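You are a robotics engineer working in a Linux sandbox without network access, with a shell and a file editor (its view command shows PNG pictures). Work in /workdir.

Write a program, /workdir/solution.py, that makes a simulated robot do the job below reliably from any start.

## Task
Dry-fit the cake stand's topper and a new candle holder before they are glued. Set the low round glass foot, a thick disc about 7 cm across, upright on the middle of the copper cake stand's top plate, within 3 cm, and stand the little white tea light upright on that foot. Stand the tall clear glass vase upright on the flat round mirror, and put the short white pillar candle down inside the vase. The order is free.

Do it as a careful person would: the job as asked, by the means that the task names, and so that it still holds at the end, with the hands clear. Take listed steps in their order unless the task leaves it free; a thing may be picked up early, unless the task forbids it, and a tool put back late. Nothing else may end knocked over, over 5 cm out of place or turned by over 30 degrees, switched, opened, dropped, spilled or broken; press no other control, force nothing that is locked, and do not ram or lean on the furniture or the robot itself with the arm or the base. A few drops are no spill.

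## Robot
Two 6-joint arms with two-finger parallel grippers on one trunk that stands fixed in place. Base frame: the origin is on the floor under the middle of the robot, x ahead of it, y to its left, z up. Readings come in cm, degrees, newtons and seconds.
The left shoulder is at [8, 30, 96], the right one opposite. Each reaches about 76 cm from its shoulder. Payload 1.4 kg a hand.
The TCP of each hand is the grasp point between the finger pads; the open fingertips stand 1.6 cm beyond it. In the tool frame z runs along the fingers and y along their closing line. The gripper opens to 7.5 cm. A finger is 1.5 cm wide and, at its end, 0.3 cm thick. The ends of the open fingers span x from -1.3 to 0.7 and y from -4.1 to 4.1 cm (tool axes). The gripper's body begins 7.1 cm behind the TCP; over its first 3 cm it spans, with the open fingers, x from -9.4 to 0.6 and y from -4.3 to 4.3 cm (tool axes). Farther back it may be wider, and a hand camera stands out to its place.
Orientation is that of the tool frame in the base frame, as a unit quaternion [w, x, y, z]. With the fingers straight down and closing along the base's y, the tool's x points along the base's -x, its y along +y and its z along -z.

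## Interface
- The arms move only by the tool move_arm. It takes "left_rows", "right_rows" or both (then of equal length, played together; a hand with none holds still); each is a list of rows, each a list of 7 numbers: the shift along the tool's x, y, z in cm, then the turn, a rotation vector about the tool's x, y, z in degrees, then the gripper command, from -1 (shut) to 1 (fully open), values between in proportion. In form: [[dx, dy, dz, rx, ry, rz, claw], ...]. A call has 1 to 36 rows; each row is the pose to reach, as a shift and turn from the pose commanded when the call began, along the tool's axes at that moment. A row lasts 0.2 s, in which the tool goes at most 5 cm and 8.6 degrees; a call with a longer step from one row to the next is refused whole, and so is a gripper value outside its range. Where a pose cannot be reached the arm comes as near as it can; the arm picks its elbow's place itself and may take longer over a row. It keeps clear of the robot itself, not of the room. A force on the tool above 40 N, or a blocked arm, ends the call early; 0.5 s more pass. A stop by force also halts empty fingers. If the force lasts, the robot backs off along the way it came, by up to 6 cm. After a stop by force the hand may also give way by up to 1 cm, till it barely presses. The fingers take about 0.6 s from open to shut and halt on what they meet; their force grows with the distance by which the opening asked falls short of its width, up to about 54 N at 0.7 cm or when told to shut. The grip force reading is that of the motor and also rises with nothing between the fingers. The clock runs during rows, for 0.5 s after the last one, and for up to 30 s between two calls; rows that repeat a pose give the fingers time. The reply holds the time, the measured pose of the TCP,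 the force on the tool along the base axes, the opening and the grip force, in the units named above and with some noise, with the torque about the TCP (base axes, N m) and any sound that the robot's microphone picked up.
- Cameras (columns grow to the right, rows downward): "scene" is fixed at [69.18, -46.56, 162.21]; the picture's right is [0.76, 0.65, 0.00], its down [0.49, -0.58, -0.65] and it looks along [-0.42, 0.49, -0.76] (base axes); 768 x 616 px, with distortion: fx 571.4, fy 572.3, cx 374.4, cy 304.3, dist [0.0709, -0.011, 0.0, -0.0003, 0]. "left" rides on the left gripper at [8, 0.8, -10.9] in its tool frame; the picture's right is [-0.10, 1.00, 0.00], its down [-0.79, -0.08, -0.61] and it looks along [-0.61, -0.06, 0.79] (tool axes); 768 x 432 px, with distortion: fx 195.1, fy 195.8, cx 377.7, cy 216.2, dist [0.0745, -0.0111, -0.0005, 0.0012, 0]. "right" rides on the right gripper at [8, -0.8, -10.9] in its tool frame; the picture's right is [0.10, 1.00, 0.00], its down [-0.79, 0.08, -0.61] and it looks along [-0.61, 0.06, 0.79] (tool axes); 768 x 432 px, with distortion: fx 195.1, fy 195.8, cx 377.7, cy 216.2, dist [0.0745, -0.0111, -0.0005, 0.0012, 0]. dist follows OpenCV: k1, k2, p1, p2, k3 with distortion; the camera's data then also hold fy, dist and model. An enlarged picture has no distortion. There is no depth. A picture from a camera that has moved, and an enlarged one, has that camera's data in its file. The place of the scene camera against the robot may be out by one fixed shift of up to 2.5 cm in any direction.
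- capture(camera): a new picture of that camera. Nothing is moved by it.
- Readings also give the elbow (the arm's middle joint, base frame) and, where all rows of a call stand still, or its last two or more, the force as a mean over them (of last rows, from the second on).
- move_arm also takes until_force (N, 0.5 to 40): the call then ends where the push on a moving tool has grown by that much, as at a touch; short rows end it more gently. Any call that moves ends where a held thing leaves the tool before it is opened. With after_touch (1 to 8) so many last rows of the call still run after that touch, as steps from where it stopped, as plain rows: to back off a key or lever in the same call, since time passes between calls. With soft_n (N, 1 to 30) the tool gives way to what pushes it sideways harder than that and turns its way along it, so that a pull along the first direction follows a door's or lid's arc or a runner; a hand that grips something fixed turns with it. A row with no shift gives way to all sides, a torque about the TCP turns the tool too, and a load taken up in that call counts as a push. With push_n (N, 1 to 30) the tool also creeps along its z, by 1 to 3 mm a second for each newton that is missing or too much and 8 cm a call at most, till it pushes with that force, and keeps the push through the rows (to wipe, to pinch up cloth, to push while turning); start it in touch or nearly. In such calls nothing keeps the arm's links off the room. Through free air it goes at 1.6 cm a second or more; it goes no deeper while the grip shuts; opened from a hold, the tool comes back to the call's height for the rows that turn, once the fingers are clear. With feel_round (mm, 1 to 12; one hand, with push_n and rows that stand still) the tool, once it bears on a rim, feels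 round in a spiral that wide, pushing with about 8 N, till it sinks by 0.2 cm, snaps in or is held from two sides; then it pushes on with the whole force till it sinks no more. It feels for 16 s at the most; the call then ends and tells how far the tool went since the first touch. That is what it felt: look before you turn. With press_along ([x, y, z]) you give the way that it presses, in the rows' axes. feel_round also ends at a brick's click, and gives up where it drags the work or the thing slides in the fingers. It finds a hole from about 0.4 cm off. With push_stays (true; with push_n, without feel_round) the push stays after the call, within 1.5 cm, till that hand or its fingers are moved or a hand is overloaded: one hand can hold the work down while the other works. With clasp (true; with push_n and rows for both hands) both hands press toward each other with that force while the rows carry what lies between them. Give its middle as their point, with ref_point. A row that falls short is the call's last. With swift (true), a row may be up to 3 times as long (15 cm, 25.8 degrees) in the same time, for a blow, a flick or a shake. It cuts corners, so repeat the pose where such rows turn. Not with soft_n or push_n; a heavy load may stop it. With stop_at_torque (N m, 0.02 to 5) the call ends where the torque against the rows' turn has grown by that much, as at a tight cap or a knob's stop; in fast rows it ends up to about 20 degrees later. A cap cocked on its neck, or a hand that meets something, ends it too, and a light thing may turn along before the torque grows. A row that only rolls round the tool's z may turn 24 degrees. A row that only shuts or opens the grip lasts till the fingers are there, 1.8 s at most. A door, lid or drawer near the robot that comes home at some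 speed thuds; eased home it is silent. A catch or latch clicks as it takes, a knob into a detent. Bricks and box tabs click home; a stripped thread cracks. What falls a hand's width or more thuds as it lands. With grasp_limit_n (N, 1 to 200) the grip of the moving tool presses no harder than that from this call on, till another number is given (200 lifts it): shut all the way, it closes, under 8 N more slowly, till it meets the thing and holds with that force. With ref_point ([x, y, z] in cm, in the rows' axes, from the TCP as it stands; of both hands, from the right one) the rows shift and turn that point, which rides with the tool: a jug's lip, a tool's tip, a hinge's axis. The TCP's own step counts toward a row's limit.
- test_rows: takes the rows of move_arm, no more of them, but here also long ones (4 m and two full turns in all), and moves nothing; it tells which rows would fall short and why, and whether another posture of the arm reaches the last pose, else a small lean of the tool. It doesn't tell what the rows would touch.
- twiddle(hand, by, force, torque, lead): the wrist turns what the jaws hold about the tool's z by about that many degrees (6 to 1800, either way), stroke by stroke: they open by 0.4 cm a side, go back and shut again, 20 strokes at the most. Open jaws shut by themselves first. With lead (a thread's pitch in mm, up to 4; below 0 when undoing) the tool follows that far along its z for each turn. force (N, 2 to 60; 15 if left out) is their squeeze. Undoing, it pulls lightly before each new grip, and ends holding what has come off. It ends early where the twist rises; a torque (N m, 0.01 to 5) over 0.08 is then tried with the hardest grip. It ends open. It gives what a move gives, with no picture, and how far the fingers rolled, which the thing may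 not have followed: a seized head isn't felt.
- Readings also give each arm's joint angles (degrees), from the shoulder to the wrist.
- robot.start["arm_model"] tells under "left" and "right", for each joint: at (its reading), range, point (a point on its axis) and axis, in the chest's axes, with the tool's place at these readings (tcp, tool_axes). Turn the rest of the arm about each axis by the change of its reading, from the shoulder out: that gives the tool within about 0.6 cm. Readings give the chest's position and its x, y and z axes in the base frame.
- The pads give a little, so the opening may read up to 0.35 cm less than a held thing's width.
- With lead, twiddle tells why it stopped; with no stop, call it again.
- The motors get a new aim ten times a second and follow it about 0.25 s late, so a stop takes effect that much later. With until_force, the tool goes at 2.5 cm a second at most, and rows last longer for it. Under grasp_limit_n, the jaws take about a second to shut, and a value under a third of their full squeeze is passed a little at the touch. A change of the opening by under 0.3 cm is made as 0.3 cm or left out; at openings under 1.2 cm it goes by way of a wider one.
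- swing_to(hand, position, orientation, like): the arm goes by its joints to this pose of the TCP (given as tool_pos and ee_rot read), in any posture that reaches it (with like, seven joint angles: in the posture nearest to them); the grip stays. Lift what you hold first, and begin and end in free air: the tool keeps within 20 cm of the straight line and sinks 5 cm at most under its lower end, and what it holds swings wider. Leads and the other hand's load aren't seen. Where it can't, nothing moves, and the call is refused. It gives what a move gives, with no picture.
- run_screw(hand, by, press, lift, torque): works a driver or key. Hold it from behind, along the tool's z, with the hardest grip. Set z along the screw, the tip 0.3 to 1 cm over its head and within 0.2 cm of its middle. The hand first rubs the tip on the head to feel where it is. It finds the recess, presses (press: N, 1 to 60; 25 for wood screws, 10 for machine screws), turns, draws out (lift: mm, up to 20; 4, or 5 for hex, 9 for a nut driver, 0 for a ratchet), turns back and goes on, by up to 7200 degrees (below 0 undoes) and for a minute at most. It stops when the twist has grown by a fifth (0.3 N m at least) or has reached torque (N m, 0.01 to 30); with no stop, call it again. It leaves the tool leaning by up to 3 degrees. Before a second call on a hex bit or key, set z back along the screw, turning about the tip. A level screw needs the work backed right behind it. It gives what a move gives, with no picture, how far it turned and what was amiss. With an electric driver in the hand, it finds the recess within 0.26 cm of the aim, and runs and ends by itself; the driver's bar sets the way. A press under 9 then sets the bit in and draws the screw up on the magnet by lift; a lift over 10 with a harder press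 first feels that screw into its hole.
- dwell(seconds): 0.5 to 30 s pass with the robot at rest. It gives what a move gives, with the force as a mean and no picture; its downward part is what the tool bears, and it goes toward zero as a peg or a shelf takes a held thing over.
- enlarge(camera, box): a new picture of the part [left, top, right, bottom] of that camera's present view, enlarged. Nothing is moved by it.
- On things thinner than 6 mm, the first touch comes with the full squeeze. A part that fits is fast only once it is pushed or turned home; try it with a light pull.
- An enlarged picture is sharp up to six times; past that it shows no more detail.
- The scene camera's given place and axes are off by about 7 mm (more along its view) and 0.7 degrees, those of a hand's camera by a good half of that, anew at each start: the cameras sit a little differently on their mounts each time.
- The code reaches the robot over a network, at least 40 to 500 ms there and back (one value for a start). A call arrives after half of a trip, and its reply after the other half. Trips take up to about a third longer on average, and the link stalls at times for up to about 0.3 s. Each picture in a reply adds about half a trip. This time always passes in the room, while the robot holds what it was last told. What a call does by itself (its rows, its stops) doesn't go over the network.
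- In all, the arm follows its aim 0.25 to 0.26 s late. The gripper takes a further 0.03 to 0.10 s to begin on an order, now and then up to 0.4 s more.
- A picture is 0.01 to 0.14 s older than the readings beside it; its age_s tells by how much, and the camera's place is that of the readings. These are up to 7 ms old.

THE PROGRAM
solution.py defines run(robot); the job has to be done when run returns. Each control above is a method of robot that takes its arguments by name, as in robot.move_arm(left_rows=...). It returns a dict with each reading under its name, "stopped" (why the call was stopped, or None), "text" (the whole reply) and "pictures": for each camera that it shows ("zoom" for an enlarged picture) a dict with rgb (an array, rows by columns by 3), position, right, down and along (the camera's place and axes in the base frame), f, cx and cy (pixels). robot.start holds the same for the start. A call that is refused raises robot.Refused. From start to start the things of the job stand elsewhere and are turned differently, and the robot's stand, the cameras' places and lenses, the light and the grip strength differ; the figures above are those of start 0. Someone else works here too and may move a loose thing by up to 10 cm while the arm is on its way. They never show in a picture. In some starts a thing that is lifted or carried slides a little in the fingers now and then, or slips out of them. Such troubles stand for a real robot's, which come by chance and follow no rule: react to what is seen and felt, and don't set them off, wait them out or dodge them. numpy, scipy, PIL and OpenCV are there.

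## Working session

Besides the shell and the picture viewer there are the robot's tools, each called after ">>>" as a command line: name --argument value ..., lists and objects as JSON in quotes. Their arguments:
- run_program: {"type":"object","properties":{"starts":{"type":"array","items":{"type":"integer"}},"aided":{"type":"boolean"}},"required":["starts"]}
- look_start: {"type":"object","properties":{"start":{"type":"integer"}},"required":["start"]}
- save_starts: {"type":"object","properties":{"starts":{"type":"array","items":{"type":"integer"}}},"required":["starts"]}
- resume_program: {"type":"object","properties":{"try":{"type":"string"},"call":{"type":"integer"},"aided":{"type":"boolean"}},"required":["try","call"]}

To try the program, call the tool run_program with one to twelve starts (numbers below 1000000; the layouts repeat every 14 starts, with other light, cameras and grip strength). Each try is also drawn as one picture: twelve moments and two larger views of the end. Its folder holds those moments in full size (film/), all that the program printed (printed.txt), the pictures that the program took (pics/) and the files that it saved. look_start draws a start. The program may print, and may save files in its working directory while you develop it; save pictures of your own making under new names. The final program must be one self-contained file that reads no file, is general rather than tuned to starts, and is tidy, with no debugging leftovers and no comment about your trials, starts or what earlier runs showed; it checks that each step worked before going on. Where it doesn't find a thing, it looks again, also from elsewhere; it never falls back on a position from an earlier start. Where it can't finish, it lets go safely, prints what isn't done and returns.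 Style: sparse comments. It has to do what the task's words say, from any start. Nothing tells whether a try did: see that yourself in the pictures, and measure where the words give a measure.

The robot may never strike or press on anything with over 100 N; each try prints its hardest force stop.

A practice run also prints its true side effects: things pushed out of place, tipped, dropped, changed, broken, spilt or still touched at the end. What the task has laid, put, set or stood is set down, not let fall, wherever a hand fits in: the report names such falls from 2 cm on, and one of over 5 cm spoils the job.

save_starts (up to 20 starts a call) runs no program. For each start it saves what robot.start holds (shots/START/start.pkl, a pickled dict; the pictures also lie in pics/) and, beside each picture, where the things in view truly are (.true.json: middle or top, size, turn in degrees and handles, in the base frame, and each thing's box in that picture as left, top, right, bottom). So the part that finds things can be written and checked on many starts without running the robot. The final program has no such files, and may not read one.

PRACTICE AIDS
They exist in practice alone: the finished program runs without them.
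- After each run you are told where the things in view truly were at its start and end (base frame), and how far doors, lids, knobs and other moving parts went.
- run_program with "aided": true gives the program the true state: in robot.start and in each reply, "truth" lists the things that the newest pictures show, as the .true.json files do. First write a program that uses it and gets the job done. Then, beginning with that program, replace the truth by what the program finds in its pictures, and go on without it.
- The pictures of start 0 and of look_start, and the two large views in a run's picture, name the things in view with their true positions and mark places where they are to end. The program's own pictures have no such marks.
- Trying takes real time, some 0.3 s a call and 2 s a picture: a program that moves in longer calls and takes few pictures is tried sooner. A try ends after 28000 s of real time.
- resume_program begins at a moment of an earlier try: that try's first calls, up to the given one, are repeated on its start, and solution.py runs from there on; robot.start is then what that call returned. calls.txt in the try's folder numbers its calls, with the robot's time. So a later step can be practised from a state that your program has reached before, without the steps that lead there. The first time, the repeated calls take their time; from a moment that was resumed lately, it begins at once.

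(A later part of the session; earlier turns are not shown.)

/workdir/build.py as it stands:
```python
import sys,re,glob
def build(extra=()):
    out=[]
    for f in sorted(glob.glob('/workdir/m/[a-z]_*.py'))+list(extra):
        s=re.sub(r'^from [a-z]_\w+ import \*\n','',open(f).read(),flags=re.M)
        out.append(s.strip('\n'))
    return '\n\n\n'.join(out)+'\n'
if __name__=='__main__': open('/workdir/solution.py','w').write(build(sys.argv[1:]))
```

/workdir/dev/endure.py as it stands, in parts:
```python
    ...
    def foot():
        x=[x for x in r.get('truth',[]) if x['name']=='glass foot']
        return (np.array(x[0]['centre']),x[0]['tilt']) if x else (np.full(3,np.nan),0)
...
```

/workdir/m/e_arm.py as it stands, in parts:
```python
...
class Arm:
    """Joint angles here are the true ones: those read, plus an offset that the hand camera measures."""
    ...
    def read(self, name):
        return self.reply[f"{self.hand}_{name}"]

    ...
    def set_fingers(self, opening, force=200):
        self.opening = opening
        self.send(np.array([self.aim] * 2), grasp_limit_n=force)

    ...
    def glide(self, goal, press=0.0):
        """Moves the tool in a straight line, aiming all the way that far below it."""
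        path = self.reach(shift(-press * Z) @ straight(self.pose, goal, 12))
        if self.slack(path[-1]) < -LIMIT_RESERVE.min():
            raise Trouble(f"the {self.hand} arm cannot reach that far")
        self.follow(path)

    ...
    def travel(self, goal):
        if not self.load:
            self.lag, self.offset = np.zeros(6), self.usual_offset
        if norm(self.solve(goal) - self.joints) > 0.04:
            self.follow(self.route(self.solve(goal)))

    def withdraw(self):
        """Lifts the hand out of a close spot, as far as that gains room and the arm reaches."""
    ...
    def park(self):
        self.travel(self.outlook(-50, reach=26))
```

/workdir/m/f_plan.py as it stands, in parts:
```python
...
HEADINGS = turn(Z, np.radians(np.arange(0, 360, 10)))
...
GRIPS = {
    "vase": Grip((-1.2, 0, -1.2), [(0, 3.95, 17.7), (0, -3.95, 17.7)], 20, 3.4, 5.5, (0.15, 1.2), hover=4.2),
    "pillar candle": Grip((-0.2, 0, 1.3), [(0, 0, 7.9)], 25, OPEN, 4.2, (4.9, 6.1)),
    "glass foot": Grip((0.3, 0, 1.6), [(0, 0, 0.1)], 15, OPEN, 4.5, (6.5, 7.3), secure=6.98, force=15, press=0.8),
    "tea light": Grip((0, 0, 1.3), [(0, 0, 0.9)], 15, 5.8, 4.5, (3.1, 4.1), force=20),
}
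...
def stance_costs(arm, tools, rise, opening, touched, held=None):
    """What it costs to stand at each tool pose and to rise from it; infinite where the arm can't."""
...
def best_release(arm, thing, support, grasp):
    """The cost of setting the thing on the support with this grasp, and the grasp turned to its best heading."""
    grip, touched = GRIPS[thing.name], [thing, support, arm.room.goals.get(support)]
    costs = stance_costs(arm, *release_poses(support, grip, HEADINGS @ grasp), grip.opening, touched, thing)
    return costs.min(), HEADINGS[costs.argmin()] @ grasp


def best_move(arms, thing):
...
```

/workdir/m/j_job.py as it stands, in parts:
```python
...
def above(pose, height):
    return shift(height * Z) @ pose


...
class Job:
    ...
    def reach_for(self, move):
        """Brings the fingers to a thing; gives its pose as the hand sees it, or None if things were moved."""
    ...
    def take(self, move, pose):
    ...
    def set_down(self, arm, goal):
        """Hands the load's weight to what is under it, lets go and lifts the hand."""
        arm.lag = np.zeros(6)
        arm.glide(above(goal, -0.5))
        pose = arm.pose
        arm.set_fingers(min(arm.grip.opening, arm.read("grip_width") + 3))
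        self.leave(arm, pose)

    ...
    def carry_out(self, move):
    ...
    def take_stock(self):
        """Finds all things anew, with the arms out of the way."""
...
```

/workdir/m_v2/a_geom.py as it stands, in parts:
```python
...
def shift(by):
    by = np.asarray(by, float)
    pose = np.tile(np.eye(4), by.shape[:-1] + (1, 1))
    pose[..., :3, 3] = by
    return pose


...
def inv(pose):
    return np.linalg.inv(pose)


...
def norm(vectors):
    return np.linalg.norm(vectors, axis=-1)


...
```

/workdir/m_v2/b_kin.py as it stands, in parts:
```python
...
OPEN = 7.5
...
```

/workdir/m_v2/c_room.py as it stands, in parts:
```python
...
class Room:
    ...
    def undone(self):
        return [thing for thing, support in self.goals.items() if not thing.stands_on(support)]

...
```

View /workdir/runs/047_start117/film.png

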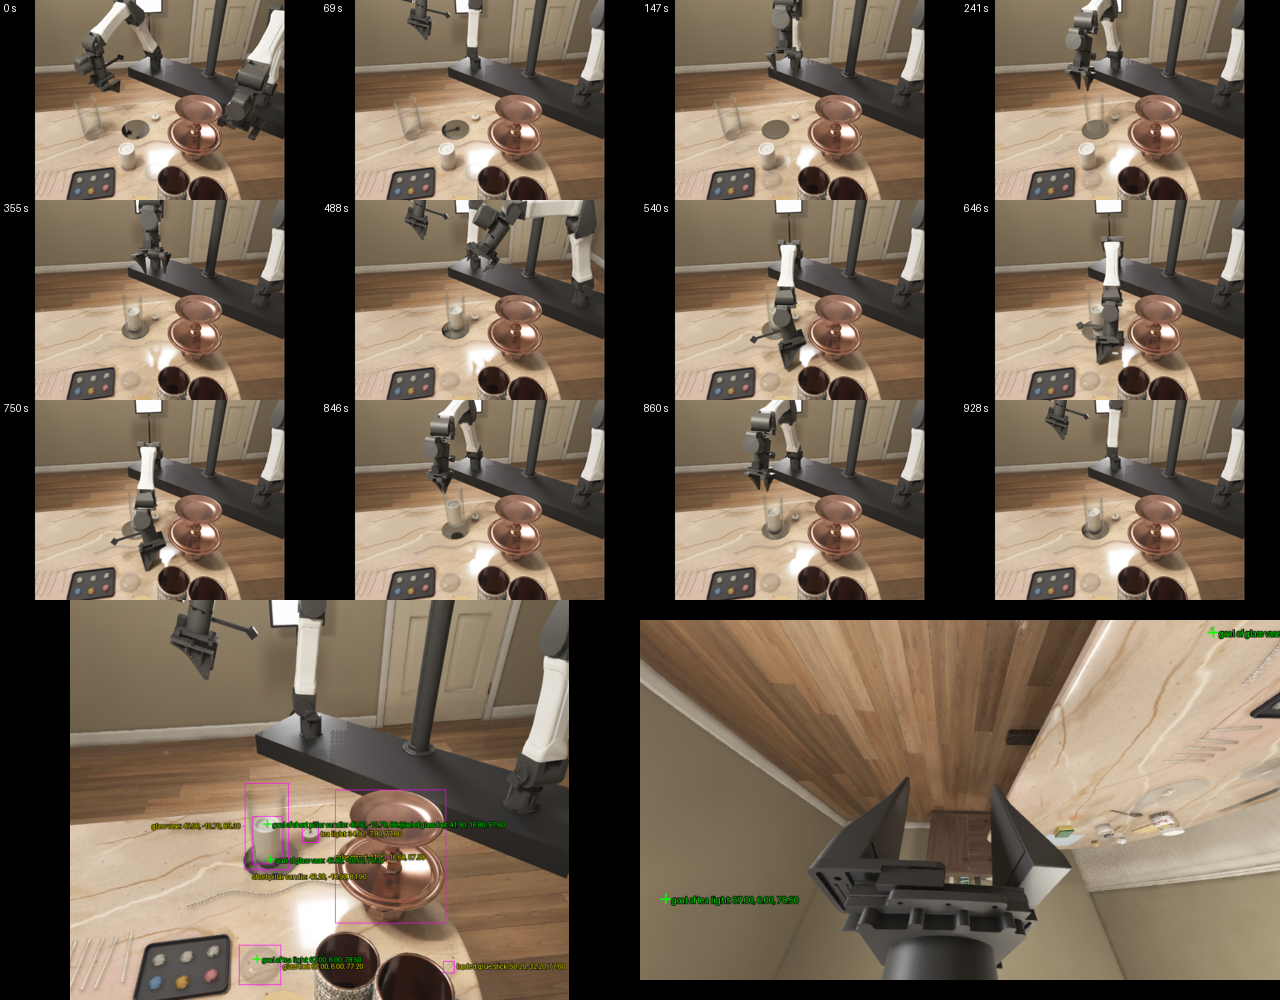

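```bash
cd /workdir; cat dev/endure3.py; cat runs/045_start2/printed.txt runs/046_start2/printed.txt | cut -c1-200 | head -60; for r in 112 113 114 116 117 118; do echo "== $r"; grep -E " hold |fingers \(0, [0-9]|fingers \(0, 200" runs/047_start$r/trace.txt | sed -E 's/true None None//; s/ +/ /g' | cut -c1-150; done
```

```text
FORCES=(5,15,200); CYCLES=36; WAY=np.array([-7,-5,0.]); LIFT=4
np.set_printoptions(linewidth=200, suppress=True, precision=2)
def run(robot):
    arm=Arm.__new__(Arm); arm.robot,arm.hand,arm.room=robot,'left',Room(); arm.base=np.array([6,30,96.]); arm.reply=robot.start; arm.aim=arm.read_pose()
    arm.offset=arm.usual_offset=np.zeros(6); arm.lag,arm.sense=np.zeros(6),np.zeros(6); arm.opening=0; arm.load=None
    arm.gaps=lambda joints: np.full(np.shape(joints)[:-1]+(1,),3.3)
    robot.capture(camera='left')
    def tru():
        x=[x for x in arm.reply.get('truth',[]) if x['name']=='glass foot'][0]; return np.array(x['centre']),x['tilt']
    arm.reply=robot.dwell(seconds=.5); p,_=tru(); G=shift(-p)@arm.pose; A=np.r_[p[:2],77.2]+WAY*.2; B=A+WAY*.8
    def at(p,h): return shift([*p[:2],77.2+h])@G
    arm.glide(at(A,0)); arm.set_fingers(OPEN); bad=0
    for n in range(CYCLES):
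        F=FORCES[n%len(FORCES)]; s=[f'{n} F{F}']
        try:
            p,t=tru()
            if t>20 or norm(p-A)>14 or bad>2: print('lost',p,t); break
            if norm((arm.pose-at(p,0))[:3,3])>.5: arm.glide(at(p,3)); arm.settle(at(p,3),.2)
            arm.glide(at(p,-.8)); arm.set_fingers(0,F); z0=arm.pose[2,3]-tru()[0][2]; s.append(f'w{arm.read("grip_width")} f{arm.read("grip_force")}')
            if not 6.5<arm.read('grip_width')<7.3: bad+=1; raise Trouble('no grip')
            bad=0
            for q in (p,B,A,B,A):
                arm.glide(at(q,LIFT)); p,t=tru(); s.append(f'{arm.read("grip_width")}/{arm.pose[2,3]-p[2]-z0:.1f}/{t}')
            arm.glide(at(A,0)); arm.lag=np.zeros(6); arm.set_fingers(OPEN)
        except Trouble as t:
            s.append(f'TROUBLE {t} {arm.reply["stopped"] and arm.reply["stopped"][:18]}'); arm.reply=robot.dwell(seconds=1); s.append(str(tru()))
            arm.lag=np.zeros(6); arm.set_fingers(OPEN); arm.glide(at(apply(arm.pose@inv(G),np.zeros(3)),3.5))
        print(*s)
inf
0 F5 w0.0 f13.9 TROUBLE no grip None (array([60.3 , 14.2 , 75.98]), 0) T2
1 F15 TROUBLE the fingers did not get to the glass foot None (array([60.3 , 14.2 , 75.98]), 0) T2
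2 F200 TROUBLE the right arm was stopped None (array([60.3 , 14.2 , 75.98]), 0)
3 F5 w0.0 f0.1 TROUBLE no grip None (array([60.3 , 14.2 , 75.98]), 0) T2
4 F15 TROUBLE the fingers did not get to the glass foot None (array([60.3 , 14.2 , 75.98]), 0)
5 F200 w0.0 f40.4 TROUBLE no grip None (array([60.3 , 14.2 , 75.98]), 0) T2
6 F5 TROUBLE the right arm was stopped None (array([60.3 , 14.2 , 75.98]), 0) T2
7 F15 w0.0 f0.1 TROUBLE no grip None (array([60.3 , 14.2 , 75.98]), 0) T2
8 F200 TROUBLE the right arm was stopped None (array([60.3 , 14.2 , 75.98]), 0) T2
9 F5 TROUBLE the right arm was stopped None (array([60.3 , 14.2 , 75.98]), 0) T2
10 F15 w0.0 f0.1 TROUBLE no grip None (array([60.3 , 14.2 , 75.98]), 0)
11 F200 TROUBLE the right arm was stopped None (array([60.3 , 14.2 , 75.98]), 0) T2
12 F5 TROUBLE the right arm was stopped None (array([60.3 , 14.2 , 75.98]), 0) T2
13 F15 TROUBLE the right arm was stopped None (array([60.3 , 14.2 , 75.98]), 0) T2
14 F200 TROUBLE the right arm was stopped None (array([60.3 , 14.2 , 75.98]), 0) T2
15 F5 TROUBLE the right arm was stopped None (array([60.3 , 14.2 , 75.98]), 0) T2
16 F15 TROUBLE the right arm was stopped None (array([60.3 , 14.2 , 75.98]), 0) T2
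17 F200 w0.0 f39.2 TROUBLE no grip None (array([60.3 , 14.2 , 75.98]), 0) T2
18 F5 w0.0 f8.4 TROUBLE no grip None (array([60.3 , 14.2 , 75.98]), 0) T2
19 F15 TROUBLE the fingers did not get to the glass foot None (array([60.3 , 14.2 , 75.98]), 0) T2
20 F200 w0.0 f37.3 TROUBLE no grip None (array([60.3 , 14.2 , 75.98]), 0) T2
21 F5 w0.0 f1.1 TROUBLE no grip None (array([60.3 , 14.2 , 75.98]), 0) T2
22 F15 TROUBLE the right arm was stopped None (array([60.3 , 14.2 , 75.98]), 0)
23 F200 TROUBLE the right arm was stopped None (array([60.3 , 14.2 , 75.98]), 0)
24 F5 w0.0 f44.0 TROUBLE no grip None (array([60.3 , 14.2 , 75.98]), 0) T2
25 F15 w0.08 f0.0 TROUBLE no grip None (array([60.3 , 14.2 , 75.98]), 0)
26 F200 TROUBLE the right arm was stopped None (array([60.3 , 14.2 , 75.98]), 0)
27 F5 w0.0 f0.1 TROUBLE no grip None (array([60.3 , 14.2 , 75.98]), 0) T2
28 F15 w0.0 f23.7 TROUBLE no grip None (array([60.3 , 14.2 , 75.98]), 0) T2
29 F200 w0.0 f37.6 TROUBLE no grip None (array([60.3 , 14.2 , 75.98]), 0) T2
30 F5 w0.0 f12.7 TROUBLE no grip None (array([60.3 , 14.2 , 75.98]), 0) T2
31 F15 w0.0 f44.1 TROUBLE no grip None (array([60.3 , 14.2 , 75.98]), 0) T2
32 F200 w0.0 f43.0 TROUBLE no grip None (array([60.3 , 14.2 , 75.98]), 0) T2
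33 F5 w0.06 f0.1 TROUBLE no grip None (array([60.3 , 14.2 , 75.98]), 0) T2
34 F15 TROUBLE the right arm has not arrived None (array([60.3 , 14.2 , 75.98]), 0)
35 F200 w0.0 f39.8 TROUBLE no grip None (array([60.3 , 14.2 , 75.98]), 0) T2
36 F5 w0.0 f19.9 TROUBLE no grip None (array([60.3 , 14.2 , 75.98]), 0) T2
37 F15 w0.0 f1.3 TROUBLE no grip None (array([60.3 , 14.2 , 75.98]), 0) T2
38 F200 w0.0 f39.3 TROUBLE no grip None (array([60.3 , 14.2 , 75.98]), 0) T2
39 F5 w0.0 f44.0 TROUBLE no grip None (array([60.3 , 14.2 , 75.98]), 0) T2
40 F15 TROUBLE the right arm has not arrived None (array([60.3 , 14.2 , 75.98]), 0)
41 F200 w0.0 f44.3 TROUBLE no grip None (array([60.3 , 14.2 , 75.98]), 0) T2
42 F5 w0.0 f43.8 TROUBLE no grip None (array([60.3 , 14.2 , 75.98]), 0) T2
43 F15 w0.0 f44.2 TROUBLE no grip None (array([60.3 , 14.2 , 75.98]), 0) T2
44 F200 w0.0 f43.4 TROUBLE no grip None (array([60.3 , 14.2 , 75.98]), 0) T2
0 F5 w6.99 f5.9 6.99/0.3/1 6.99/0.1/1 6.99/0.2/0 TROUBLE the left arm was stopped stopped in row 8 ( (array([51.4,  1.9, 77.5]), 4)
1 F15 w6.86 f15.1 6.86/0.2/5 TROUBLE the left arm was stopped stopped in row 6 ( (array([51.8, -0.9, 77.5]), 5)
2 F200 w6.99 f56.1 6.9/0.3/8 6.89/0.4/8 6.89/0.5/8 6.89/0.4/8 6.89/0.5/8
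3 F5 w6.94 f3.2 TROUBLE the left arm was stopped stopped in row 6 ( (array([58.2,  4.6, 77.2]), 0)
4 F15 w6.64 f14.7 TROUBLE the left arm was stopped stopped in row 7 ( (array([57.7,  4.6, 77.2]), 0)
5 F200 TROUBLE the left arm was stopped stopped in row 2 ( (array([60.8,  3.2, 77.2]), 0)
6 F5 w7.13 f6.4 7.13/0.2/1 7.13/-0.5/3 7.13/-0.2/2 7.13/-0.4/3 7.13/-0.3/2
7 F15 w6.51 f9.5 TROUBLE the left arm was stopped stopped in row 7 ( (array([55.6,  4.8, 77.2]), 0)
8 F200 w4.07 f57.1 TROUBLE no grip None (array([56.2,  3.9, 77.3]), 1)
9 F5 w6.94 f6.3 6.96/0.1/2 6.96/0.2/3 6.94/0.3/2 6.94/0.2/3 6.94/0.4/2
10 F15 w6.69 f15.6 TROUBLE the left arm was stopped stopped in row 7 ( (array([58.3,  4.8, 77.2]), 0)
11 F200 TROUBLE the left arm was stopped stopped in row 2 ( (array([62.8,  3.1, 77.2]), 0)
12 F5 w0.0 f0.0 TROUBLE no grip None (array([61.8,  3. , 77.2]), 0)
13 F15 w6.8 f11.7 TROUBLE the left arm was stopped stopped in row 8 ( (array([61.1,  3.5, 79. ]), 2)
== 112
[479] fingers (0, 15) 7.1 11.4 moved [ 0.11 -0.03 -0.04] 
[487] hold glass foot [-0.02 -0.02 -0.16] [0.26 0.36] at [ 38.86 20.68 101.07] tilt 1.3 w 7.1
[519] fingers (0, 20) 3.59 16.3 moved [-0.05 -0.01 -0.11] 
[525] hold tea light [ 0.22 -0.15 -0.18] [ 0.37 -0.04] at [ 39.19 19.69 102.36] tilt 1.3 w 3.59
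[559] fingers (0, 200) 0.57 54.3 moved [-0.08 0.01 -0.04] 
[567] hold vase [ 0.33 -0.85 0.34] [0.21 0.28] at [43.39 -8.38 80.49] tilt 3.9 w 0.57
[594] fingers (0, 200) 5.37 53.5 moved [0.05 0.1 0.02] 
[601] hold pillar candle [ 0.17 0.26 -0.11] [0.31 0.53] at [43.23 -7.15 96.87] tilt 1.2 w 5.37
== 113
[97] fingers (0, 15) 7.1 12.9 moved [-0.1 0.04 -0.01] 
[104] hold glass foot [-0.04 0.02 -0.17] [0.24 0.29] at [ 38.25 20.19 102.09] tilt 1.5 w 7.1
[138] fingers (0, 20) 3.63 16.7 moved [-0.04 0.13 -0.16] 
[145] hold tea light [ 0.36 -0.13 -0.1 ] [0.31 0.09] at [ 38.54 19.65 103.34] tilt 0.6 w 3.63
[180] fingers (0, 200) 0.49 57.1 moved [-0.09 0.11 -0.04] 
[188] hold vase [ 0.52 -0.79 0.34] [0.25 0.28] at [42.09 -8.79 80.63] tilt 3.8 w 0.49
[218] fingers (0, 200) 5.35 56.6 moved [0.03 0.11 0.06] 
[226] hold pillar candle [-0.14 -0.12 -0.28] [0.33 0.34] at [42.45 -8.52 96.5 ] tilt 2.5 w 5.35
== 114
[97] fingers (0, 15) 7.13 9.8 moved [-0.02 0.12 -0.04] 
[105] hold glass foot [ 0.25 -0.1 -0.38] [0.22 0.27] at [ 39.53 19.79 102.04] tilt 1.3 w 6.99
[191] fingers (0, 20) 3.61 15.9 moved [-0.09 0.1 -0.26] 
[197] hold tea light [ 0.18 -0.08 -0.36] [0.41 0.1 ] at [ 40.15 19.62 102.87] tilt 0.7 w 3.59
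[231] fingers (0, 200) 0.53 57.1 moved [-0.02 -0.1 -0.05] 
[238] hold vase [-0.92 0.09 -0.32] [0.3 0.23] at [42.33 -8.12 80.33] tilt 2.6 w 0.51
[267] fingers (0, 200) 5.36 56.4 moved [0. 0.04 0.04] 
[276] hold pillar candle [ 0.32 0.27 -0.16] [0.21 0.46] at [42.67 -8.01 96.88] tilt 1.1 w 5.36
== 116
[90] fingers (0, 15) 7.1 12.3 moved [-0.05 0.05 -0. ] 
[97] hold glass foot [ 0.2 -0.24 -0.4 ] [ 0.19 -0.03] at [ 35.58 16.49 102.03] tilt 1.3 w 6.93
[126] fingers (0, 20) 3.63 17.1 moved [-0.07 0.12 -0.22] 
[133] hold tea light [ 0.19 -0.12 -0. ] [ 0.25 -0.07] at [ 35.45 16.89 103.63] tilt 1.0 w 3.63
[165] fingers (0, 200) 0.53 56.8 moved [ 0.05 0.08 -0.02] 
[172] hold vase [ 0.23 -0.87 0.32] [0.28 0.35] at [ 38.83 -11.72 80.34] tilt 3.0 w 0.53
[197] fingers (0, 200) 5.41 56.3 moved [ 0.1 -0.02 -0. ] 
[204] hold pillar candle [ 0.12 0.21 -0.01] [0.32 0.51] at [ 38.49 -10.96 97.33] tilt 1.9 w 5.41
== 117
[97] fingers (0, 15) 7.08 9.2 moved [ 0. 0.01 -0.01] 
[180] fingers (0, 200) 0.52 50.6 moved [ 0.15 -0.15 0.02] 
[187] hold vase [-0.53 0.6 0.41] [0.32 0.43] at [ 45.15 -10.57 80.72] tilt 2.7 w 0.52
[216] fingers (0, 200) 5.4 50.5 moved [-0.01 0.05 -0.01] 
[226] hold pillar candle [ 0.08 -0.02 -0.65] [0.42 0.59] at [ 43.72 -10.74 96.22] tilt 2.7 w 5.4
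[656] fingers (0, 200) 0.52 50.9 moved [ 0.08 -0.17 -0.02] 
[664] hold vase [-0.54 0.62 0.4 ] [0.28 0.41] at [ 43.94 -10.12 80.6 ] tilt 2.7 w 0.52
== 118
[111] fingers (0, 15) 7.09 12.5 moved [ 0. -0.01 0.01] 
[192] fingers (0, 15) 7.06 13.1 moved [-0.05 0.03 -0.01] 
[270] fingers (0, 15) 7.06 14.5 moved [ 0.09 -0.13 0.01] 
[351] fingers (0, 15) 6.98 16.3 moved [ 0.02 -0.11 -0. ] 
[358] hold glass foot [-0.52 0.04 -0.05] [0.17 0.23] at [ 38.36 20.6 101.59] tilt 1.4 w 6.88
[392] fingers (0, 20) 3.64 16.8 moved [ 0.03 -0.01 -0.2 ] 
[399] hold tea light [ 0.23 -0.12 -0.16] [ 0.33 -0.1 ] at [ 39.23 20.01 102.82] tilt 1.5 w 3.64
[433] fingers (0, 200) 0.58 60.3 moved [-0.15 0.02 -0.03] 
[441] hold vase [ 0.22 -0.87 0.36] [0.24 0.28] at [43.08 -7.9 80.6 ] tilt 3.6 w 0.58
[472] fingers (0, 200) 5.4 59.3 moved [0.04 0.01 0.01] 
[480] hold pillar candle [ 0.11 -0.5 -0.37] [0.45 0.48] at [43.18 -6.19 96.42] tilt 2.1 w 5.4
```

```bash
cd /workdir; cat > dev/column.py <<'E'
np.set_printoptions(linewidth=200, suppress=True, precision=2)
CONDS=[(F,P) for P in (3.5,1.5) for F in (15,35,200)]; CYCLES=48; HOME=np.array([54.,-1,76])
def run(robot):
    job=Job(robot); job.take_stock(); room=job.room; foot=room.foot; arm=job.arms[1]; grip=GRIPS['glass foot']; grip.secure=0
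    for th in (room.vase,room.candle):
        for k in range(3):
            try:
                if th in room.undone(): job.carry_out(best_move(job.arms,th))
            except Trouble as t: print('setup',t); job.take_stock()
    job.arms[0].park()
    def tru():
        r=robot.capture(camera='scene'); x=[x for x in r.get('truth',[]) if x['name']=='glass foot']
        return (np.array(x[0]['centre']),x[0]['tilt']) if x else (None,None)
    home=room.mirror.place+[14,6,0]; gaps=Arm.gaps; bad=0
    for n in range(CYCLES):
        F,P=CONDS[n%len(CONDS)]; grip.force=F; s=[f'{n} F{F} P{P}']; foot.mishaps=bad
        try:
            move=best_move([arm],foot)
            if not move.arm: print('unreachable',foot.place); break
            pose=job.reach_for(move)
            if pose is None: continue
            s.append('p%.0f'%np.degrees(-np.arcsin(move.grasp[2,0])))
            job.take(move,pose); s.append(f'w{arm.read("grip_width")}/{arm.read("grip_force")}')
            c,grasp=best_release(arm,foot,room.stand,inv(arm.hold)); low=shift(home+[0,0,3])@grasp
            if norm((arm.pose-low)[:3,3])>3: arm.travel(low); s.append(f'low {arm.read("grip_width")}')
            arm.gaps=lambda j: np.full(np.shape(j)[:-1]+(1,),P*1.1)
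            s.append('up'); arm.glide(above(low,22)); s.append(f'{arm.read("grip_width")}')
            s.append('down'); arm.glide(low); s.append(f'{arm.read("grip_width")}')
            del arm.gaps
            job.set_down(arm,above(low,-3)); foot.pose[2,3]=76; bad=0
        except Trouble as t:
            arm.__dict__.pop('gaps',None); bad+=1
            s.append(f'TROUBLE {str(t)[:22]} {(arm.reply["stopped"] or "")[:17]} at {(arm.pose@arm.hold)[:3,3] if arm.load else ""}'); robot.dwell(seconds=1.5)
            arm.load=None; arm.lag=np.zeros(6); arm.set_fingers(OPEN); arm.withdraw(); arm.park(); p,t=tru(); s.append(f'-> {p} {t}')
            if p is None or t>20 or p[2]>78 or bad>5: print(*s); break
            foot.pose=shift([*p[:2],76])
        print(*s)
E
python3 build.py dev/column.py
```

```text
(no output)
```

>>> run_program --starts '[118,114]' --aided true

```text
start 118: the program ran to its end; ended at 388 s after 263 calls; force stops 0; side effects: none; picture: runs/048_start118/film.png
truly, at the start (base frame, cm): glass foot middle [50.3, 9.1, 77.2], turned -112.0 degrees; cake stand's top plate top [38.4, 20.4, 97.6], turned -46.0 degrees; tea light middle [31.8, -3.5, 77.8], turned -45.0 degrees; glass foot's top top [50.3, 9.1, 78.5], turned -112.0 degrees; glass vase middle [50.9, -27.0, 85.0], turned 173.0 degrees; round mirror top [42.4, -7.1, 76.3], turned -45.0 degrees; short pillar candle middle [63.7, 12.4, 80.7], turned -153.0 degrees; cake stand middle [38.5, 20.2, 87.5], turned -46.0 degrees; loaded glue stick middle [46.7, 35.7, 77.6], slid to 0.0 (shut 0.0, open 9.6); glue gun middle [55.2, 39.2, 77.3], turned -9.0 degrees; glue gun trigger middle [53.2, 38.8, 77.3], turned to -0.0 degrees (shut 0.0, open 17.0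); wire stand middle [59.3, 35.8, 77.4], turned to -0.0 degrees (shut 0.0, open 75.0); short candle holder middle [64.5, 27.9, 85.8], turned -25.0 degrees; bead trim middle [41.9, 7.0, 77.2]; tall candle holder middle [65.1, 36.9, 87.8], turned -5.0 degrees; round mirror middle [42.4, -7.1, 76.1], turned -45.0 degrees
truly, at the end (base frame, cm): glass foot middle [54.0, -3.8, 77.5], turned -141.0 degrees; cake stand's top plate top [38.4, 20.3, 97.6], turned -45.0 degrees; tea light middle [31.8, -3.5, 77.8], turned -45.0 degrees; glass foot's top top [54.0, -3.7, 78.7], turned -141.0 degrees; glass vase middle [41.8, -7.4, 85.3], turned -168.0 degrees; round mirror top [42.4, -7.1, 76.3], turned -45.0 degrees; short pillar candle middle [42.2, -7.6, 81.9], turned 136.0 degrees; cake stand middle [38.5, 20.1, 87.5], turned -45.0 degrees; loaded glue stick middle [46.7, 35.7, 77.6], slid to 0.0 (shut 0.0, open 9.6); glue gun middle [55.2, 39.2, 77.3], turned -9.0 degrees; glue gun trigger middle [53.2, 38.8, 77.3], turned to -0.0 degrees (shut 0.0, open 17.0)
truly, parts that move: loaded glue stick slides from 0 (shut) to 96 (open) mm: 0 at the start, 0 to 0 on the way, 0 at the end; glue gun trigger turns from 0 (shut) to 17 (open) degrees: -0 at the start, -0 to -0 on the way, -0 at the end; wire stand turns from 0 (shut) to 75 (open) degrees: -0 at the start, -0 to -0 on the way, -0 at the end; glue gun switch slides from 0 (shut) to 6 (open) mm: 6 at the start, 6 to 6 on the way, 6 at the end
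0 F15 P3.5 p-5 w6.77/14.4 TROUBLE the left arm was stopp stopped in row 9  at [53.05  4.76 79.31] -> [52.4  5.1 77.2] 0
1 F35 P3.5 p15 w7.06/33.6 TROUBLE the left arm was stopp stopped in row 10 at [53.51  1.1  83.67] -> [51.4 -0.5 77.6] 6
2 F200 P3.5 p20 w6.98/60.3 TROUBLE the left arm was stopp stopped in row 6  at [54.25 -0.32 80.12] -> [52.3 -1.2 77.5] 5
3 F15 P1.5 p20 w7.06/9.4 TROUBLE the left arm was stopp stopped in row 12 at [54.82 -0.51 83.6 ] -> [55.1 -3.2 77.4] 4
4 F35 P1.5 p30 w7.06/33.7 up TROUBLE the left arm cannot re  at [55.73 -2.97 79.1 ] -> [54.6 -3.6 77.5] 4
5 F200 P1.5 p30 w7.02/59.5 up TROUBLE the left arm cannot re  at [55.22 -3.21 78.58] -> [54.  -3.8 77.5] 4

start 114: the program ran to its end; ended at 410 s after 270 calls; force stops 0; side effects: glass foot was let fall 3 cm into its place; picture: runs/048_start114/film.png
truly, at the start (base frame, cm): glass foot middle [54.5, 6.9, 77.2], turned -6.0 degrees; cake stand's top plate top [38.4, 20.3, 97.6], turned -46.0 degrees; tea light middle [29.1, -3.8, 77.8], turned 120.0 degrees; glass foot's top top [54.5, 6.9, 78.5], turned -6.0 degrees; glass vase middle [47.2, -23.5, 85.0], turned 8.0 degrees; round mirror top [42.4, -7.1, 76.3], turned -45.0 degrees; short pillar candle middle [64.3, -7.7, 80.7], turned -53.0 degrees; cake stand middle [38.4, 20.1, 87.5], turned -46.0 degrees; loaded glue stick middle [46.7, 35.7, 77.6], slid to 0.0 (shut 0.0, open 9.6); glue gun middle [55.2, 39.2, 77.3], turned -9.0 degrees; glue gun trigger middle [53.2, 38.8, 77.3], turned to -0.0 degrees (shut 0.0, open 17.0); wire stand middle [59.3, 35.8, 77.4], turned to -0.0 degrees (shut 0.0, open 75.0); short candle holder middle [64.5, 27.9, 85.8], turned -25.0 degrees; bead trim middle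 [41.9, 7.0, 77.2]; tall candle holder middle [65.1, 36.9, 87.8], turned -5.0 degrees; round mirror middle [42.4, -7.1, 76.1], turned -45.0 degrees
truly, at the end (base frame, cm): glass foot middle [55.9, 0.2, 77.2], turned -63.0 degrees; cake stand's top plate top [38.4, 20.3, 97.6], turned -45.0 degrees; tea light middle [29.1, -3.8, 77.8], turned 120.0 degrees; glass foot's top top [55.9, 0.2, 78.5], turned -63.0 degrees; glass vase middle [42.3, -7.3, 85.3], turned 43.0 degrees; round mirror top [42.4, -7.1, 76.3], turned -45.0 degrees; short pillar candle middle [42.3, -7.1, 81.9], turned -53.0 degrees; cake stand middle [38.5, 20.1, 87.5], turned -45.0 degrees
truly, parts that move: loaded glue stick slides from 0 (shut) to 96 (open) mm: 0 at the start, 0 to 0 on the way, 0 at the end; glue gun trigger turns from 0 (shut) to 17 (open) degrees: -0 at the start, -0 to -0 on the way, -0 at the end; wire stand turns from 0 (shut) to 75 (open) degrees: -0 at the start, -0 to -0 on the way, -0 at the end; glue gun switch slides from 0 (shut) to 6 (open) mm: 6 at the start, 6 to 6 on the way, 6 at the end
0 F15 P3.5 p20 w7.13/12.5 low 7.11 up TROUBLE the left arm cannot re  at [53.74  0.94 77.13] -> [53.8  1.7 77.2] 0
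1 F35 P3.5 p20 w7.02/31.7 TROUBLE the left arm was stopp stopped in row 16 at [53.72  1.19 77.2 ] -> [53.4  1.7 77.2] 0
2 F200 P3.5 p20 w7.04/55.0 low 7.04 up TROUBLE the left arm cannot re  at [53.54  0.91 76.73] -> [53.3  1.9 77.2] 0
3 F15 P1.5 p20 w7.04/14.8 TROUBLE the left arm was stopp stopped in row 6  at [56.42  1.18 83.95] -> [57.5  3.  77.2] 0
4 F35 P1.5 p25 w7.02/34.0 low 7.02 up TROUBLE the left arm cannot re  at [55.36 -0.18 76.98] -> [55.2  0.4 77.2] 0
5 F200 P1.5 p25 w7.06/56.1 up TROUBLE the left arm cannot re  at [56.16 -0.07 79.25] -> [55.9  0.2 77.2] 0
```

```bash
cd /workdir; cat > dev/column.py <<'E'
np.set_printoptions(linewidth=200, suppress=True, precision=2)
CONDS=[(F,P) for P in (3.5,1.2) for F in (15,35,200)]; CYCLES=18
def run(robot):
    job=Job(robot); job.take_stock(); room=job.room; foot=room.foot; arm=job.arms[1]; grip=GRIPS['glass foot']; grip.secure=0
    for th in (room.vase,room.candle):
        for k in range(3):
            try:
                if th in room.undone(): job.carry_out(best_move(job.arms,th))
            except Trouble as t: print('setup',t); job.take_stock()
    job.arms[0].park()
    def tru(r=None):
        r=r or robot.capture(camera='scene'); x=[x for x in r.get('truth',[]) if x['name']=='glass foot']
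        return (np.array(x[0]['centre']),x[0]['tilt']) if x else (None,None)
    def rel():
        p,t=tru(arm.reply)
        return f'{arm.read("grip_width")}' + ('' if p is None else '/%.1f/%d'%(p[2]-1.22-(arm.pose@arm.hold)[2,3],t))
    home=room.stand.place+[17,-14,0]; bad=0
    for n in range(CYCLES):
        F,P=CONDS[n%len(CONDS)]; grip.force=F; s=[f'{n} F{F} P{P}']; foot.mishaps=bad
        try:
            move=best_move([arm],foot)
            if not move.arm: print('unreachable',foot.place); break
            pose=job.reach_for(move)
            if pose is None: continue
            s.append('p%.0f'%np.degrees(-np.arcsin(move.grasp[2,0])))
            job.take(move,pose); s.append(rel())
            goals=shift(home+[0,0,3])@HEADINGS@inv(arm.hold); low=goals[stance_costs(arm,goals,6,0,[foot],foot).argmin()]
            if norm((arm.pose-low)[:3,3])>3: s.append('go'); arm.travel(low); s.append(rel())
            low=arm.pose
            arm.gaps=lambda j: np.full(np.shape(j)[:-1]+(1,),P*1.1)
            for k in range(3):
                s.append('U'); arm.glide(above(low,8)); s.append(rel())
                s.append('D'); arm.glide(low); s.append(rel())
            del arm.gaps
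            job.set_down(arm,above(low,-3)); foot.pose[2,3]=76; bad=0
        except Trouble as t:
            arm.__dict__.pop('gaps',None); bad+=1
            s.append(f'TROUBLE {str(t)[:22]} {(arm.reply["stopped"] or "")[:17]} at {(arm.pose@arm.hold)[:3,3] if arm.load else ""}'); robot.dwell(seconds=1.5)
            arm.load=None; arm.lag=np.zeros(6); arm.set_fingers(OPEN); arm.withdraw(); arm.park(); p,t=tru(); s.append(f'-> {p} {t}')
            if p is None or t>20 or p[2]>78 or bad>7: print(*s); break
            foot.pose=shift([*p[:2],76])
        print(*s)
E
python3 build.py dev/column.py
```

```text
(no output)
```

>>> run_program --starts '[118,114]' --aided true

```text
start 118: the program ran to its end; ended at 829 s after 512 calls; force stops 0; side effects: vase foot was dropped, not set down; glass foot was let fall 8 cm into its place; picture: runs/049_start118/film.png
truly, at the start (base frame, cm): glass foot middle [50.3, 9.1, 77.2], turned -112.0 degrees; cake stand's top plate top [38.4, 20.4, 97.6], turned -46.0 degrees; tea light middle [31.8, -3.5, 77.8], turned -45.0 degrees; glass foot's top top [50.3, 9.1, 78.5], turned -112.0 degrees; glass vase middle [50.9, -27.0, 85.0], turned 173.0 degrees; round mirror top [42.4, -7.1, 76.3], turned -45.0 degrees; short pillar candle middle [63.7, 12.4, 80.7], turned -153.0 degrees; cake stand middle [38.5, 20.2, 87.5], turned -46.0 degrees; loaded glue stick middle [46.7, 35.7, 77.6], slid to 0.0 (shut 0.0, open 9.6); glue gun middle [55.2, 39.2, 77.3], turned -9.0 degrees; glue gun trigger middle [53.2, 38.8, 77.3], turned to -0.0 degrees (shut 0.0, open 17.0); wire stand middle [59.3, 35.8, 77.4], turned to -0.0 degrees (shut 0.0, open 75.0); short candle holder middle [64.5, 27.9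, 85.8], turned -25.0 degrees; bead trim middle [41.9, 7.0, 77.2]; tall candle holder middle [65.1, 36.9, 87.8], turned -5.0 degrees; round mirror middle [42.4, -7.1, 76.1], turned -45.0 degrees
truly, at the end (base frame, cm): glass foot middle [53.4, 5.2, 77.2], turned -108.0 degrees; tea light middle [31.8, -3.5, 77.8], turned -45.0 degrees; glass foot's top top [53.4, 5.2, 78.5], turned -108.0 degrees; glass vase middle [41.9, -6.9, 85.3], turned -162.0 degrees; round mirror top [42.4, -7.1, 76.3], turned -45.0 degrees; short pillar candle middle [41.4, -7.1, 81.9], turned 145.0 degrees; bead trim middle [41.9, 7.0, 77.2]; gem middle [66.7, 1.1, 76.7], turned -123.0 degrees; gem middle [70.0, 4.4, 76.7], turned -122.0 degrees; round mirror middle [42.4, -7.1, 76.1], turned -45.0 degrees; gem middle [70.2, -1.9, 76.7], turned -81.0 degrees; gem tray middle [71.8, -0.4, 76.6], turned -45.0 degrees; gem middle [73.7, 1.4, 76.7], turned -80.0 degrees; cake stand middle [38.6, 20.3, 87.5], turned -46.0 degrees; gem middle [73.5, -5.3, 76.7], turned -38.0 degrees; ribbon spool middle [70.6, 21.2, 78.9], turned -45.0 degrees
truly, parts that move: loaded glue stick slides from 0 (shut) to 96 (open) mm: 0 at the start, 0 to 0 on the way, 0 at the end; glue gun trigger turns from 0 (shut) to 17 (open) degrees: -0 at the start, -0 to -0 on the way, -0 at the end; wire stand turns from 0 (shut) to 75 (open) degrees: -0 at the start, -0 to -0 on the way, -0 at the end; glue gun switch slides from 0 (shut) to 6 (open) mm: 6 at the start, 6 to 6 on the way, 6 at the end
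0 F15 P3.5 p-5 7.06/-0.2/0 go TROUBLE the left arm was stopp stopped in row 8  at [52.69  7.93 82.95] -> [51.8  7.6 77.2] 0
1 F35 P3.5 p15 TROUBLE the left arm was stopp stopped in row 9  at [52.38  7.65 79.1 ] -> [51.4  7.7 77.2] 0
2 F200 P3.5 p10 7.02/-0.2/0 go TROUBLE the left arm was stopp stopped in row 7  at [53.73  7.24 82.58] -> [52.   7.7 77.2] 0
3 F15 P1.2 p15 7.09/-0.1/0 go TROUBLE the left arm was stopp stopped in row 6  at [55.36  6.51 82.33] -> [53.6  6.7 77.2] 0
4 F35 P1.2 p25 TROUBLE the left arm was stopp stopped in row 9  at [53.8   6.96 78.96] -> [53.2  6.6 77.2] 0
5 F200 P1.2 p25 7.02/-0.1/0 U 7.02/-0.2/0 D 7.02/-0.1/0 U 7.02/-0.2/0 D 7.02/-0.0/0 U 7.02/-0.1/0 D 7.02/-0.0/1
6 F15 P3.5 p15 7.06/-0.2/0 U TROUBLE the left arm was stopp stopped in row 7  at [53.75  6.73 87.47] -> [53.9  6.8 77.2] 0
7 F35 P3.5 p20 7.02/-0.2/0 U 7.02/-0.1/1 D 7.02/-0.0/0 U 7.02/-0.0/1 D 7.02/-0.2/1 U 7.02/-0.0/1 D 7.02/-0.1/1
8 F200 P3.5 p15 7.02/-0.2/1 U 7.02/-0.2/1 D 7.02/-0.2/0 U 6.98/-0.2/2 D 6.98/-0.1/3 U 6.98/-0.2/1 D 6.98/-0.1/3
9 F15 P1.2 p15 7.09/-0.1/0 U 7.09/-0.2/1 D TROUBLE the left arm was stopp stopped in row 8  at [53.36  7.31 83.52] -> [56.9  1.7 77.2] 0
10 F35 P1.2 p25 7.06/-0.2/1 go 7.06/-0.1/1 U 7.06/0.1/1 D 7.06/0.0/1 U 7.06/-0.1/1 D 7.06/0.0/1 U 7.06/0.1/1 D 7.06/-0.0/1
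11 F200 P1.2 p25 6.98/-0.2/0 U 6.98/-0.0/1 D 6.98/-0.1/1 U 6.98/-0.1/1 D 6.98/-0.1/1 U 6.98/-0.1/1 D 6.98/-0.1/1
12 F15 P3.5 p25 7.06/-0.1/0 U 7.06/-0.1/1 D 7.06/0.0/1 U 7.06/-0.1/1 D 7.06/0.0/2 U 6.95/-0.2/3 D 6.95/-0.2/3
13 F35 P3.5 p25 7.02/-0.1/0 U 7.02/-0.1/0 D 7.02/-0.1/1 U 7.02/-0.2/1 D 7.02/-0.0/1 U 7.02/-0.1/0 D 7.02/-0.1/1
14 F200 P3.5 p20 7.02/-0.2/1 U 7.02/-0.2/2 D 7.02/-0.1/0 U 7.02/-0.2/3 D 7.02/-0.1/0 U 7.02/-0.2/2 D 7.02/-0.0/0
15 F15 P1.2 p20 6.95/-0.4/4 U 6.91/-0.4/3 D 6.91/-0.4/3 U 6.91/-0.4/3 D 6.91/-0.4/4 U 6.91/-0.4/3 D 6.91/-0.4/4
16 F35 P1.2 p20 7.02/-0.1/1 U 7.02/-0.1/0 D 7.02/-0.0/0 U 7.02/-0.0/0 D 7.02/-0.0/0 U 7.02/-0.0/0 D 7.02/0.1/0
17 F200 P1.2 p20 6.91/-0.1/0 U 6.48/-0.7/2 D 6.48/-0.7/2 U 6.48/-0.8/2 D 6.48/-0.7/1 U 6.48/-0.7/1 D 6.48/-0.7/1

start 114: the program ran to its end; ended at 873 s after 537 calls; force stops 0; side effects: none; picture: runs/049_start114/film.png
truly, at the start (base frame, cm): glass foot middle [54.5, 6.9, 77.2], turned -6.0 degrees; cake stand's top plate top [38.4, 20.3, 97.6], turned -46.0 degrees; tea light middle [29.1, -3.8, 77.8], turned 120.0 degrees; glass foot's top top [54.5, 6.9, 78.5], turned -6.0 degrees; glass vase middle [47.2, -23.5, 85.0], turned 8.0 degrees; round mirror top [42.4, -7.1, 76.3], turned -45.0 degrees; short pillar candle middle [64.3, -7.7, 80.7], turned -53.0 degrees; cake stand middle [38.4, 20.1, 87.5], turned -46.0 degrees; loaded glue stick middle [46.7, 35.7, 77.6], slid to 0.0 (shut 0.0, open 9.6); glue gun middle [55.2, 39.2, 77.3], turned -9.0 degrees; glue gun trigger middle [53.2, 38.8, 77.3], turned to -0.0 degrees (shut 0.0, open 17.0); wire stand middle [59.3, 35.8, 77.4], turned to -0.0 degrees (shut 0.0, open 75.0); short candle holder middle [64.5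, 27.9, 85.8], turned -25.0 degrees; bead trim middle [41.9, 7.0, 77.2]; tall candle holder middle [65.1, 36.9, 87.8], turned -5.0 degrees; round mirror middle [42.4, -7.1, 76.1], turned -45.0 degrees
truly, at the end (base frame, cm): glass foot middle [54.2, 8.4, 77.2], turned -40.0 degrees; cake stand's top plate top [38.4, 20.3, 97.6], turned -45.0 degrees; tea light middle [29.1, -3.8, 77.8], turned 120.0 degrees; glass foot's top top [54.2, 8.4, 78.5], turned -40.0 degrees; glass vase middle [42.1, -7.5, 85.3], turned 40.0 degrees; short pillar candle middle [42.3, -7.5, 81.9], turned -51.0 degrees; bead trim middle [41.9, 7.0, 77.2]; gem middle [66.7, 1.1, 76.7], turned -123.0 degrees; gem middle [70.0, 4.4, 76.7], turned -122.0 degrees; gem middle [70.2, -1.9, 76.7], turned -81.0 degrees; round mirror middle [42.4, -7.1, 76.1], turned -45.0 degrees; cake stand middle [38.5, 20.1, 87.5], turned -45.0 degrees; gem tray middle [71.8, -0.4, 76.6], turned -45.0 degrees; ribbon spool middle [70.6, 21.2, 78.9], turned -45.0 degrees; gem middle [73.7, 1.4, 76.7], turned -80.0 degrees; short candle holder middle [64.5, 27.9, 85.8], turned -25.0 degrees
truly, parts that move: loaded glue stick slides from 0 (shut) to 96 (open) mm: 0 at the start, 0 to 0 on the way, 0 at the end; glue gun trigger turns from 0 (shut) to 17 (open) degrees: -0 at the start, -0 to -0 on the way, -0 at the end; wire stand turns from 0 (shut) to 75 (open) degrees: -0 at the start, -0 to -0 on the way, -0 at the end; glue gun switch slides from 0 (shut) to 6 (open) mm: 6 at the start, 6 to 6 on the way, 6 at the end
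0 F15 P3.5 p20 7.11/-0.1/0 U 7.11/-0.6/1 D 7.11/-0.1/0 U 7.11/-0.5/1 D 7.11/-0.1/0 U 6.92/-0.8/4 D 6.92/-0.4/4
1 F35 P3.5 p20 7.06/-0.1/1 U 6.99/-0.6/2 D 6.99/-0.1/2 U 6.99/-0.6/2 D 6.99/-0.2/2 U 6.9/-0.7/4 D 6.9/-0.3/4
2 F200 P3.5 p20 7.04/-0.1/0 U 7.04/-0.6/1 D 7.04/-0.1/1 U 6.97/-0.6/3 D 6.81/-0.5/7 U 6.81/-1.0/7 D 6.81/-0.5/7
3 F15 P1.2 p20 7.08/-0.2/0 U 7.08/-0.6/0 D 7.08/-0.1/0 U 7.08/-0.5/1 D 6.97/-0.4/3 U 6.97/-0.8/3 D 6.97/-0.3/3
4 F35 P1.2 p20 7.02/-0.2/0 U 7.02/-0.6/0 D 7.02/-0.1/0 U 7.02/-0.5/0 D 6.76/-0.6/8 U 6.76/-1.1/8 D TROUBLE the left arm was stopp stopped in row 5  at [55.47  6.97 83.9 ] -> [55.1 12.1 77.2] 0
5 F200 P1.2 p15 TROUBLE the left arm was stopp stopped in row 5  at [56.27 11.5  79.55] -> [55.5 12.2 77.2] 0
6 F15 P3.5 p20 TROUBLE the left arm was stopp stopped in row 7  at [56.07 11.94 77.67] -> [55.6 12.2 77.2] 0
7 F35 P3.5 p25 7.04/-0.1/0 go 7.04/0.3/1 U 7.04/-0.1/1 D 7.04/0.4/1 U 7.04/-0.1/1 D 7.04/0.4/1 U 7.04/-0.2/1 D 7.04/0.3/1
8 F200 P3.5 p20 TROUBLE the left arm was stopp stopped in row 1  at [55.47  5.88 79.23] -> [55.4  6.8 77.2] 0
9 F15 P1.2 p20 7.11/-0.4/1 U 7.11/-0.4/4 D 7.11/-0.3/2 U 7.11/-0.5/3 D 7.11/-0.3/2 U 7.11/-0.6/3 D 7.11/-0.3/2
10 F35 P1.2 p25 7.06/-0.1/0 U 7.06/-0.5/1 D 7.06/-0.0/1 U 7.06/-0.5/1 D 7.06/-0.1/1 U 7.06/-0.5/1 D 7.06/-0.1/1
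11 F200 P1.2 p20 6.95/-0.4/4 U 6.95/-0.5/5 D 6.95/-0.3/3 U 6.81/-0.8/9 D 6.81/-0.5/7 U 6.81/-0.8/9 D 6.81/-0.5/8
12 F15 P3.5 p20 7.06/-0.2/0 U 7.06/-0.6/3 D 6.97/-0.4/3 U 6.97/-0.7/4 D 6.97/-0.3/3 U 6.9/-0.9/5 D 6.9/-0.5/5
13 F35 P3.5 p25 7.04/-0.1/1 U 7.04/-0.5/0 D 7.04/-0.1/0 U 7.04/-0.6/0 D 7.04/-0.0/0 U 7.04/-0.5/0 D 7.04/-0.1/0
14 F200 P3.5 p20 TROUBLE the left arm was stopp stopped in row 7  at [56.01  6.96 78.12] -> [54.9  7.4 77.2] 0
15 F15 P1.2 p20 7.08/-0.2/0 U 7.08/-0.5/3 D 7.08/-0.2/1 U 7.08/-0.5/3 D 7.08/-0.1/1 U 7.08/-0.5/4 D 7.08/-0.2/0
16 F35 P1.2 p20 7.04/-0.1/0 U 6.97/-0.7/2 D 6.97/-0.2/2 U 6.97/-0.7/2 D 6.97/-0.2/2 U 6.97/-0.7/2 D 6.97/-0.2/2
17 F200 P1.2 p20 6.51/-1.0/0 U 6.51/-1.3/2 D 6.51/-0.9/2 U 6.51/-1.4/2 D 6.51/-1.0/1 U 6.51/-1.4/1 D 6.49/-0.9/2
```

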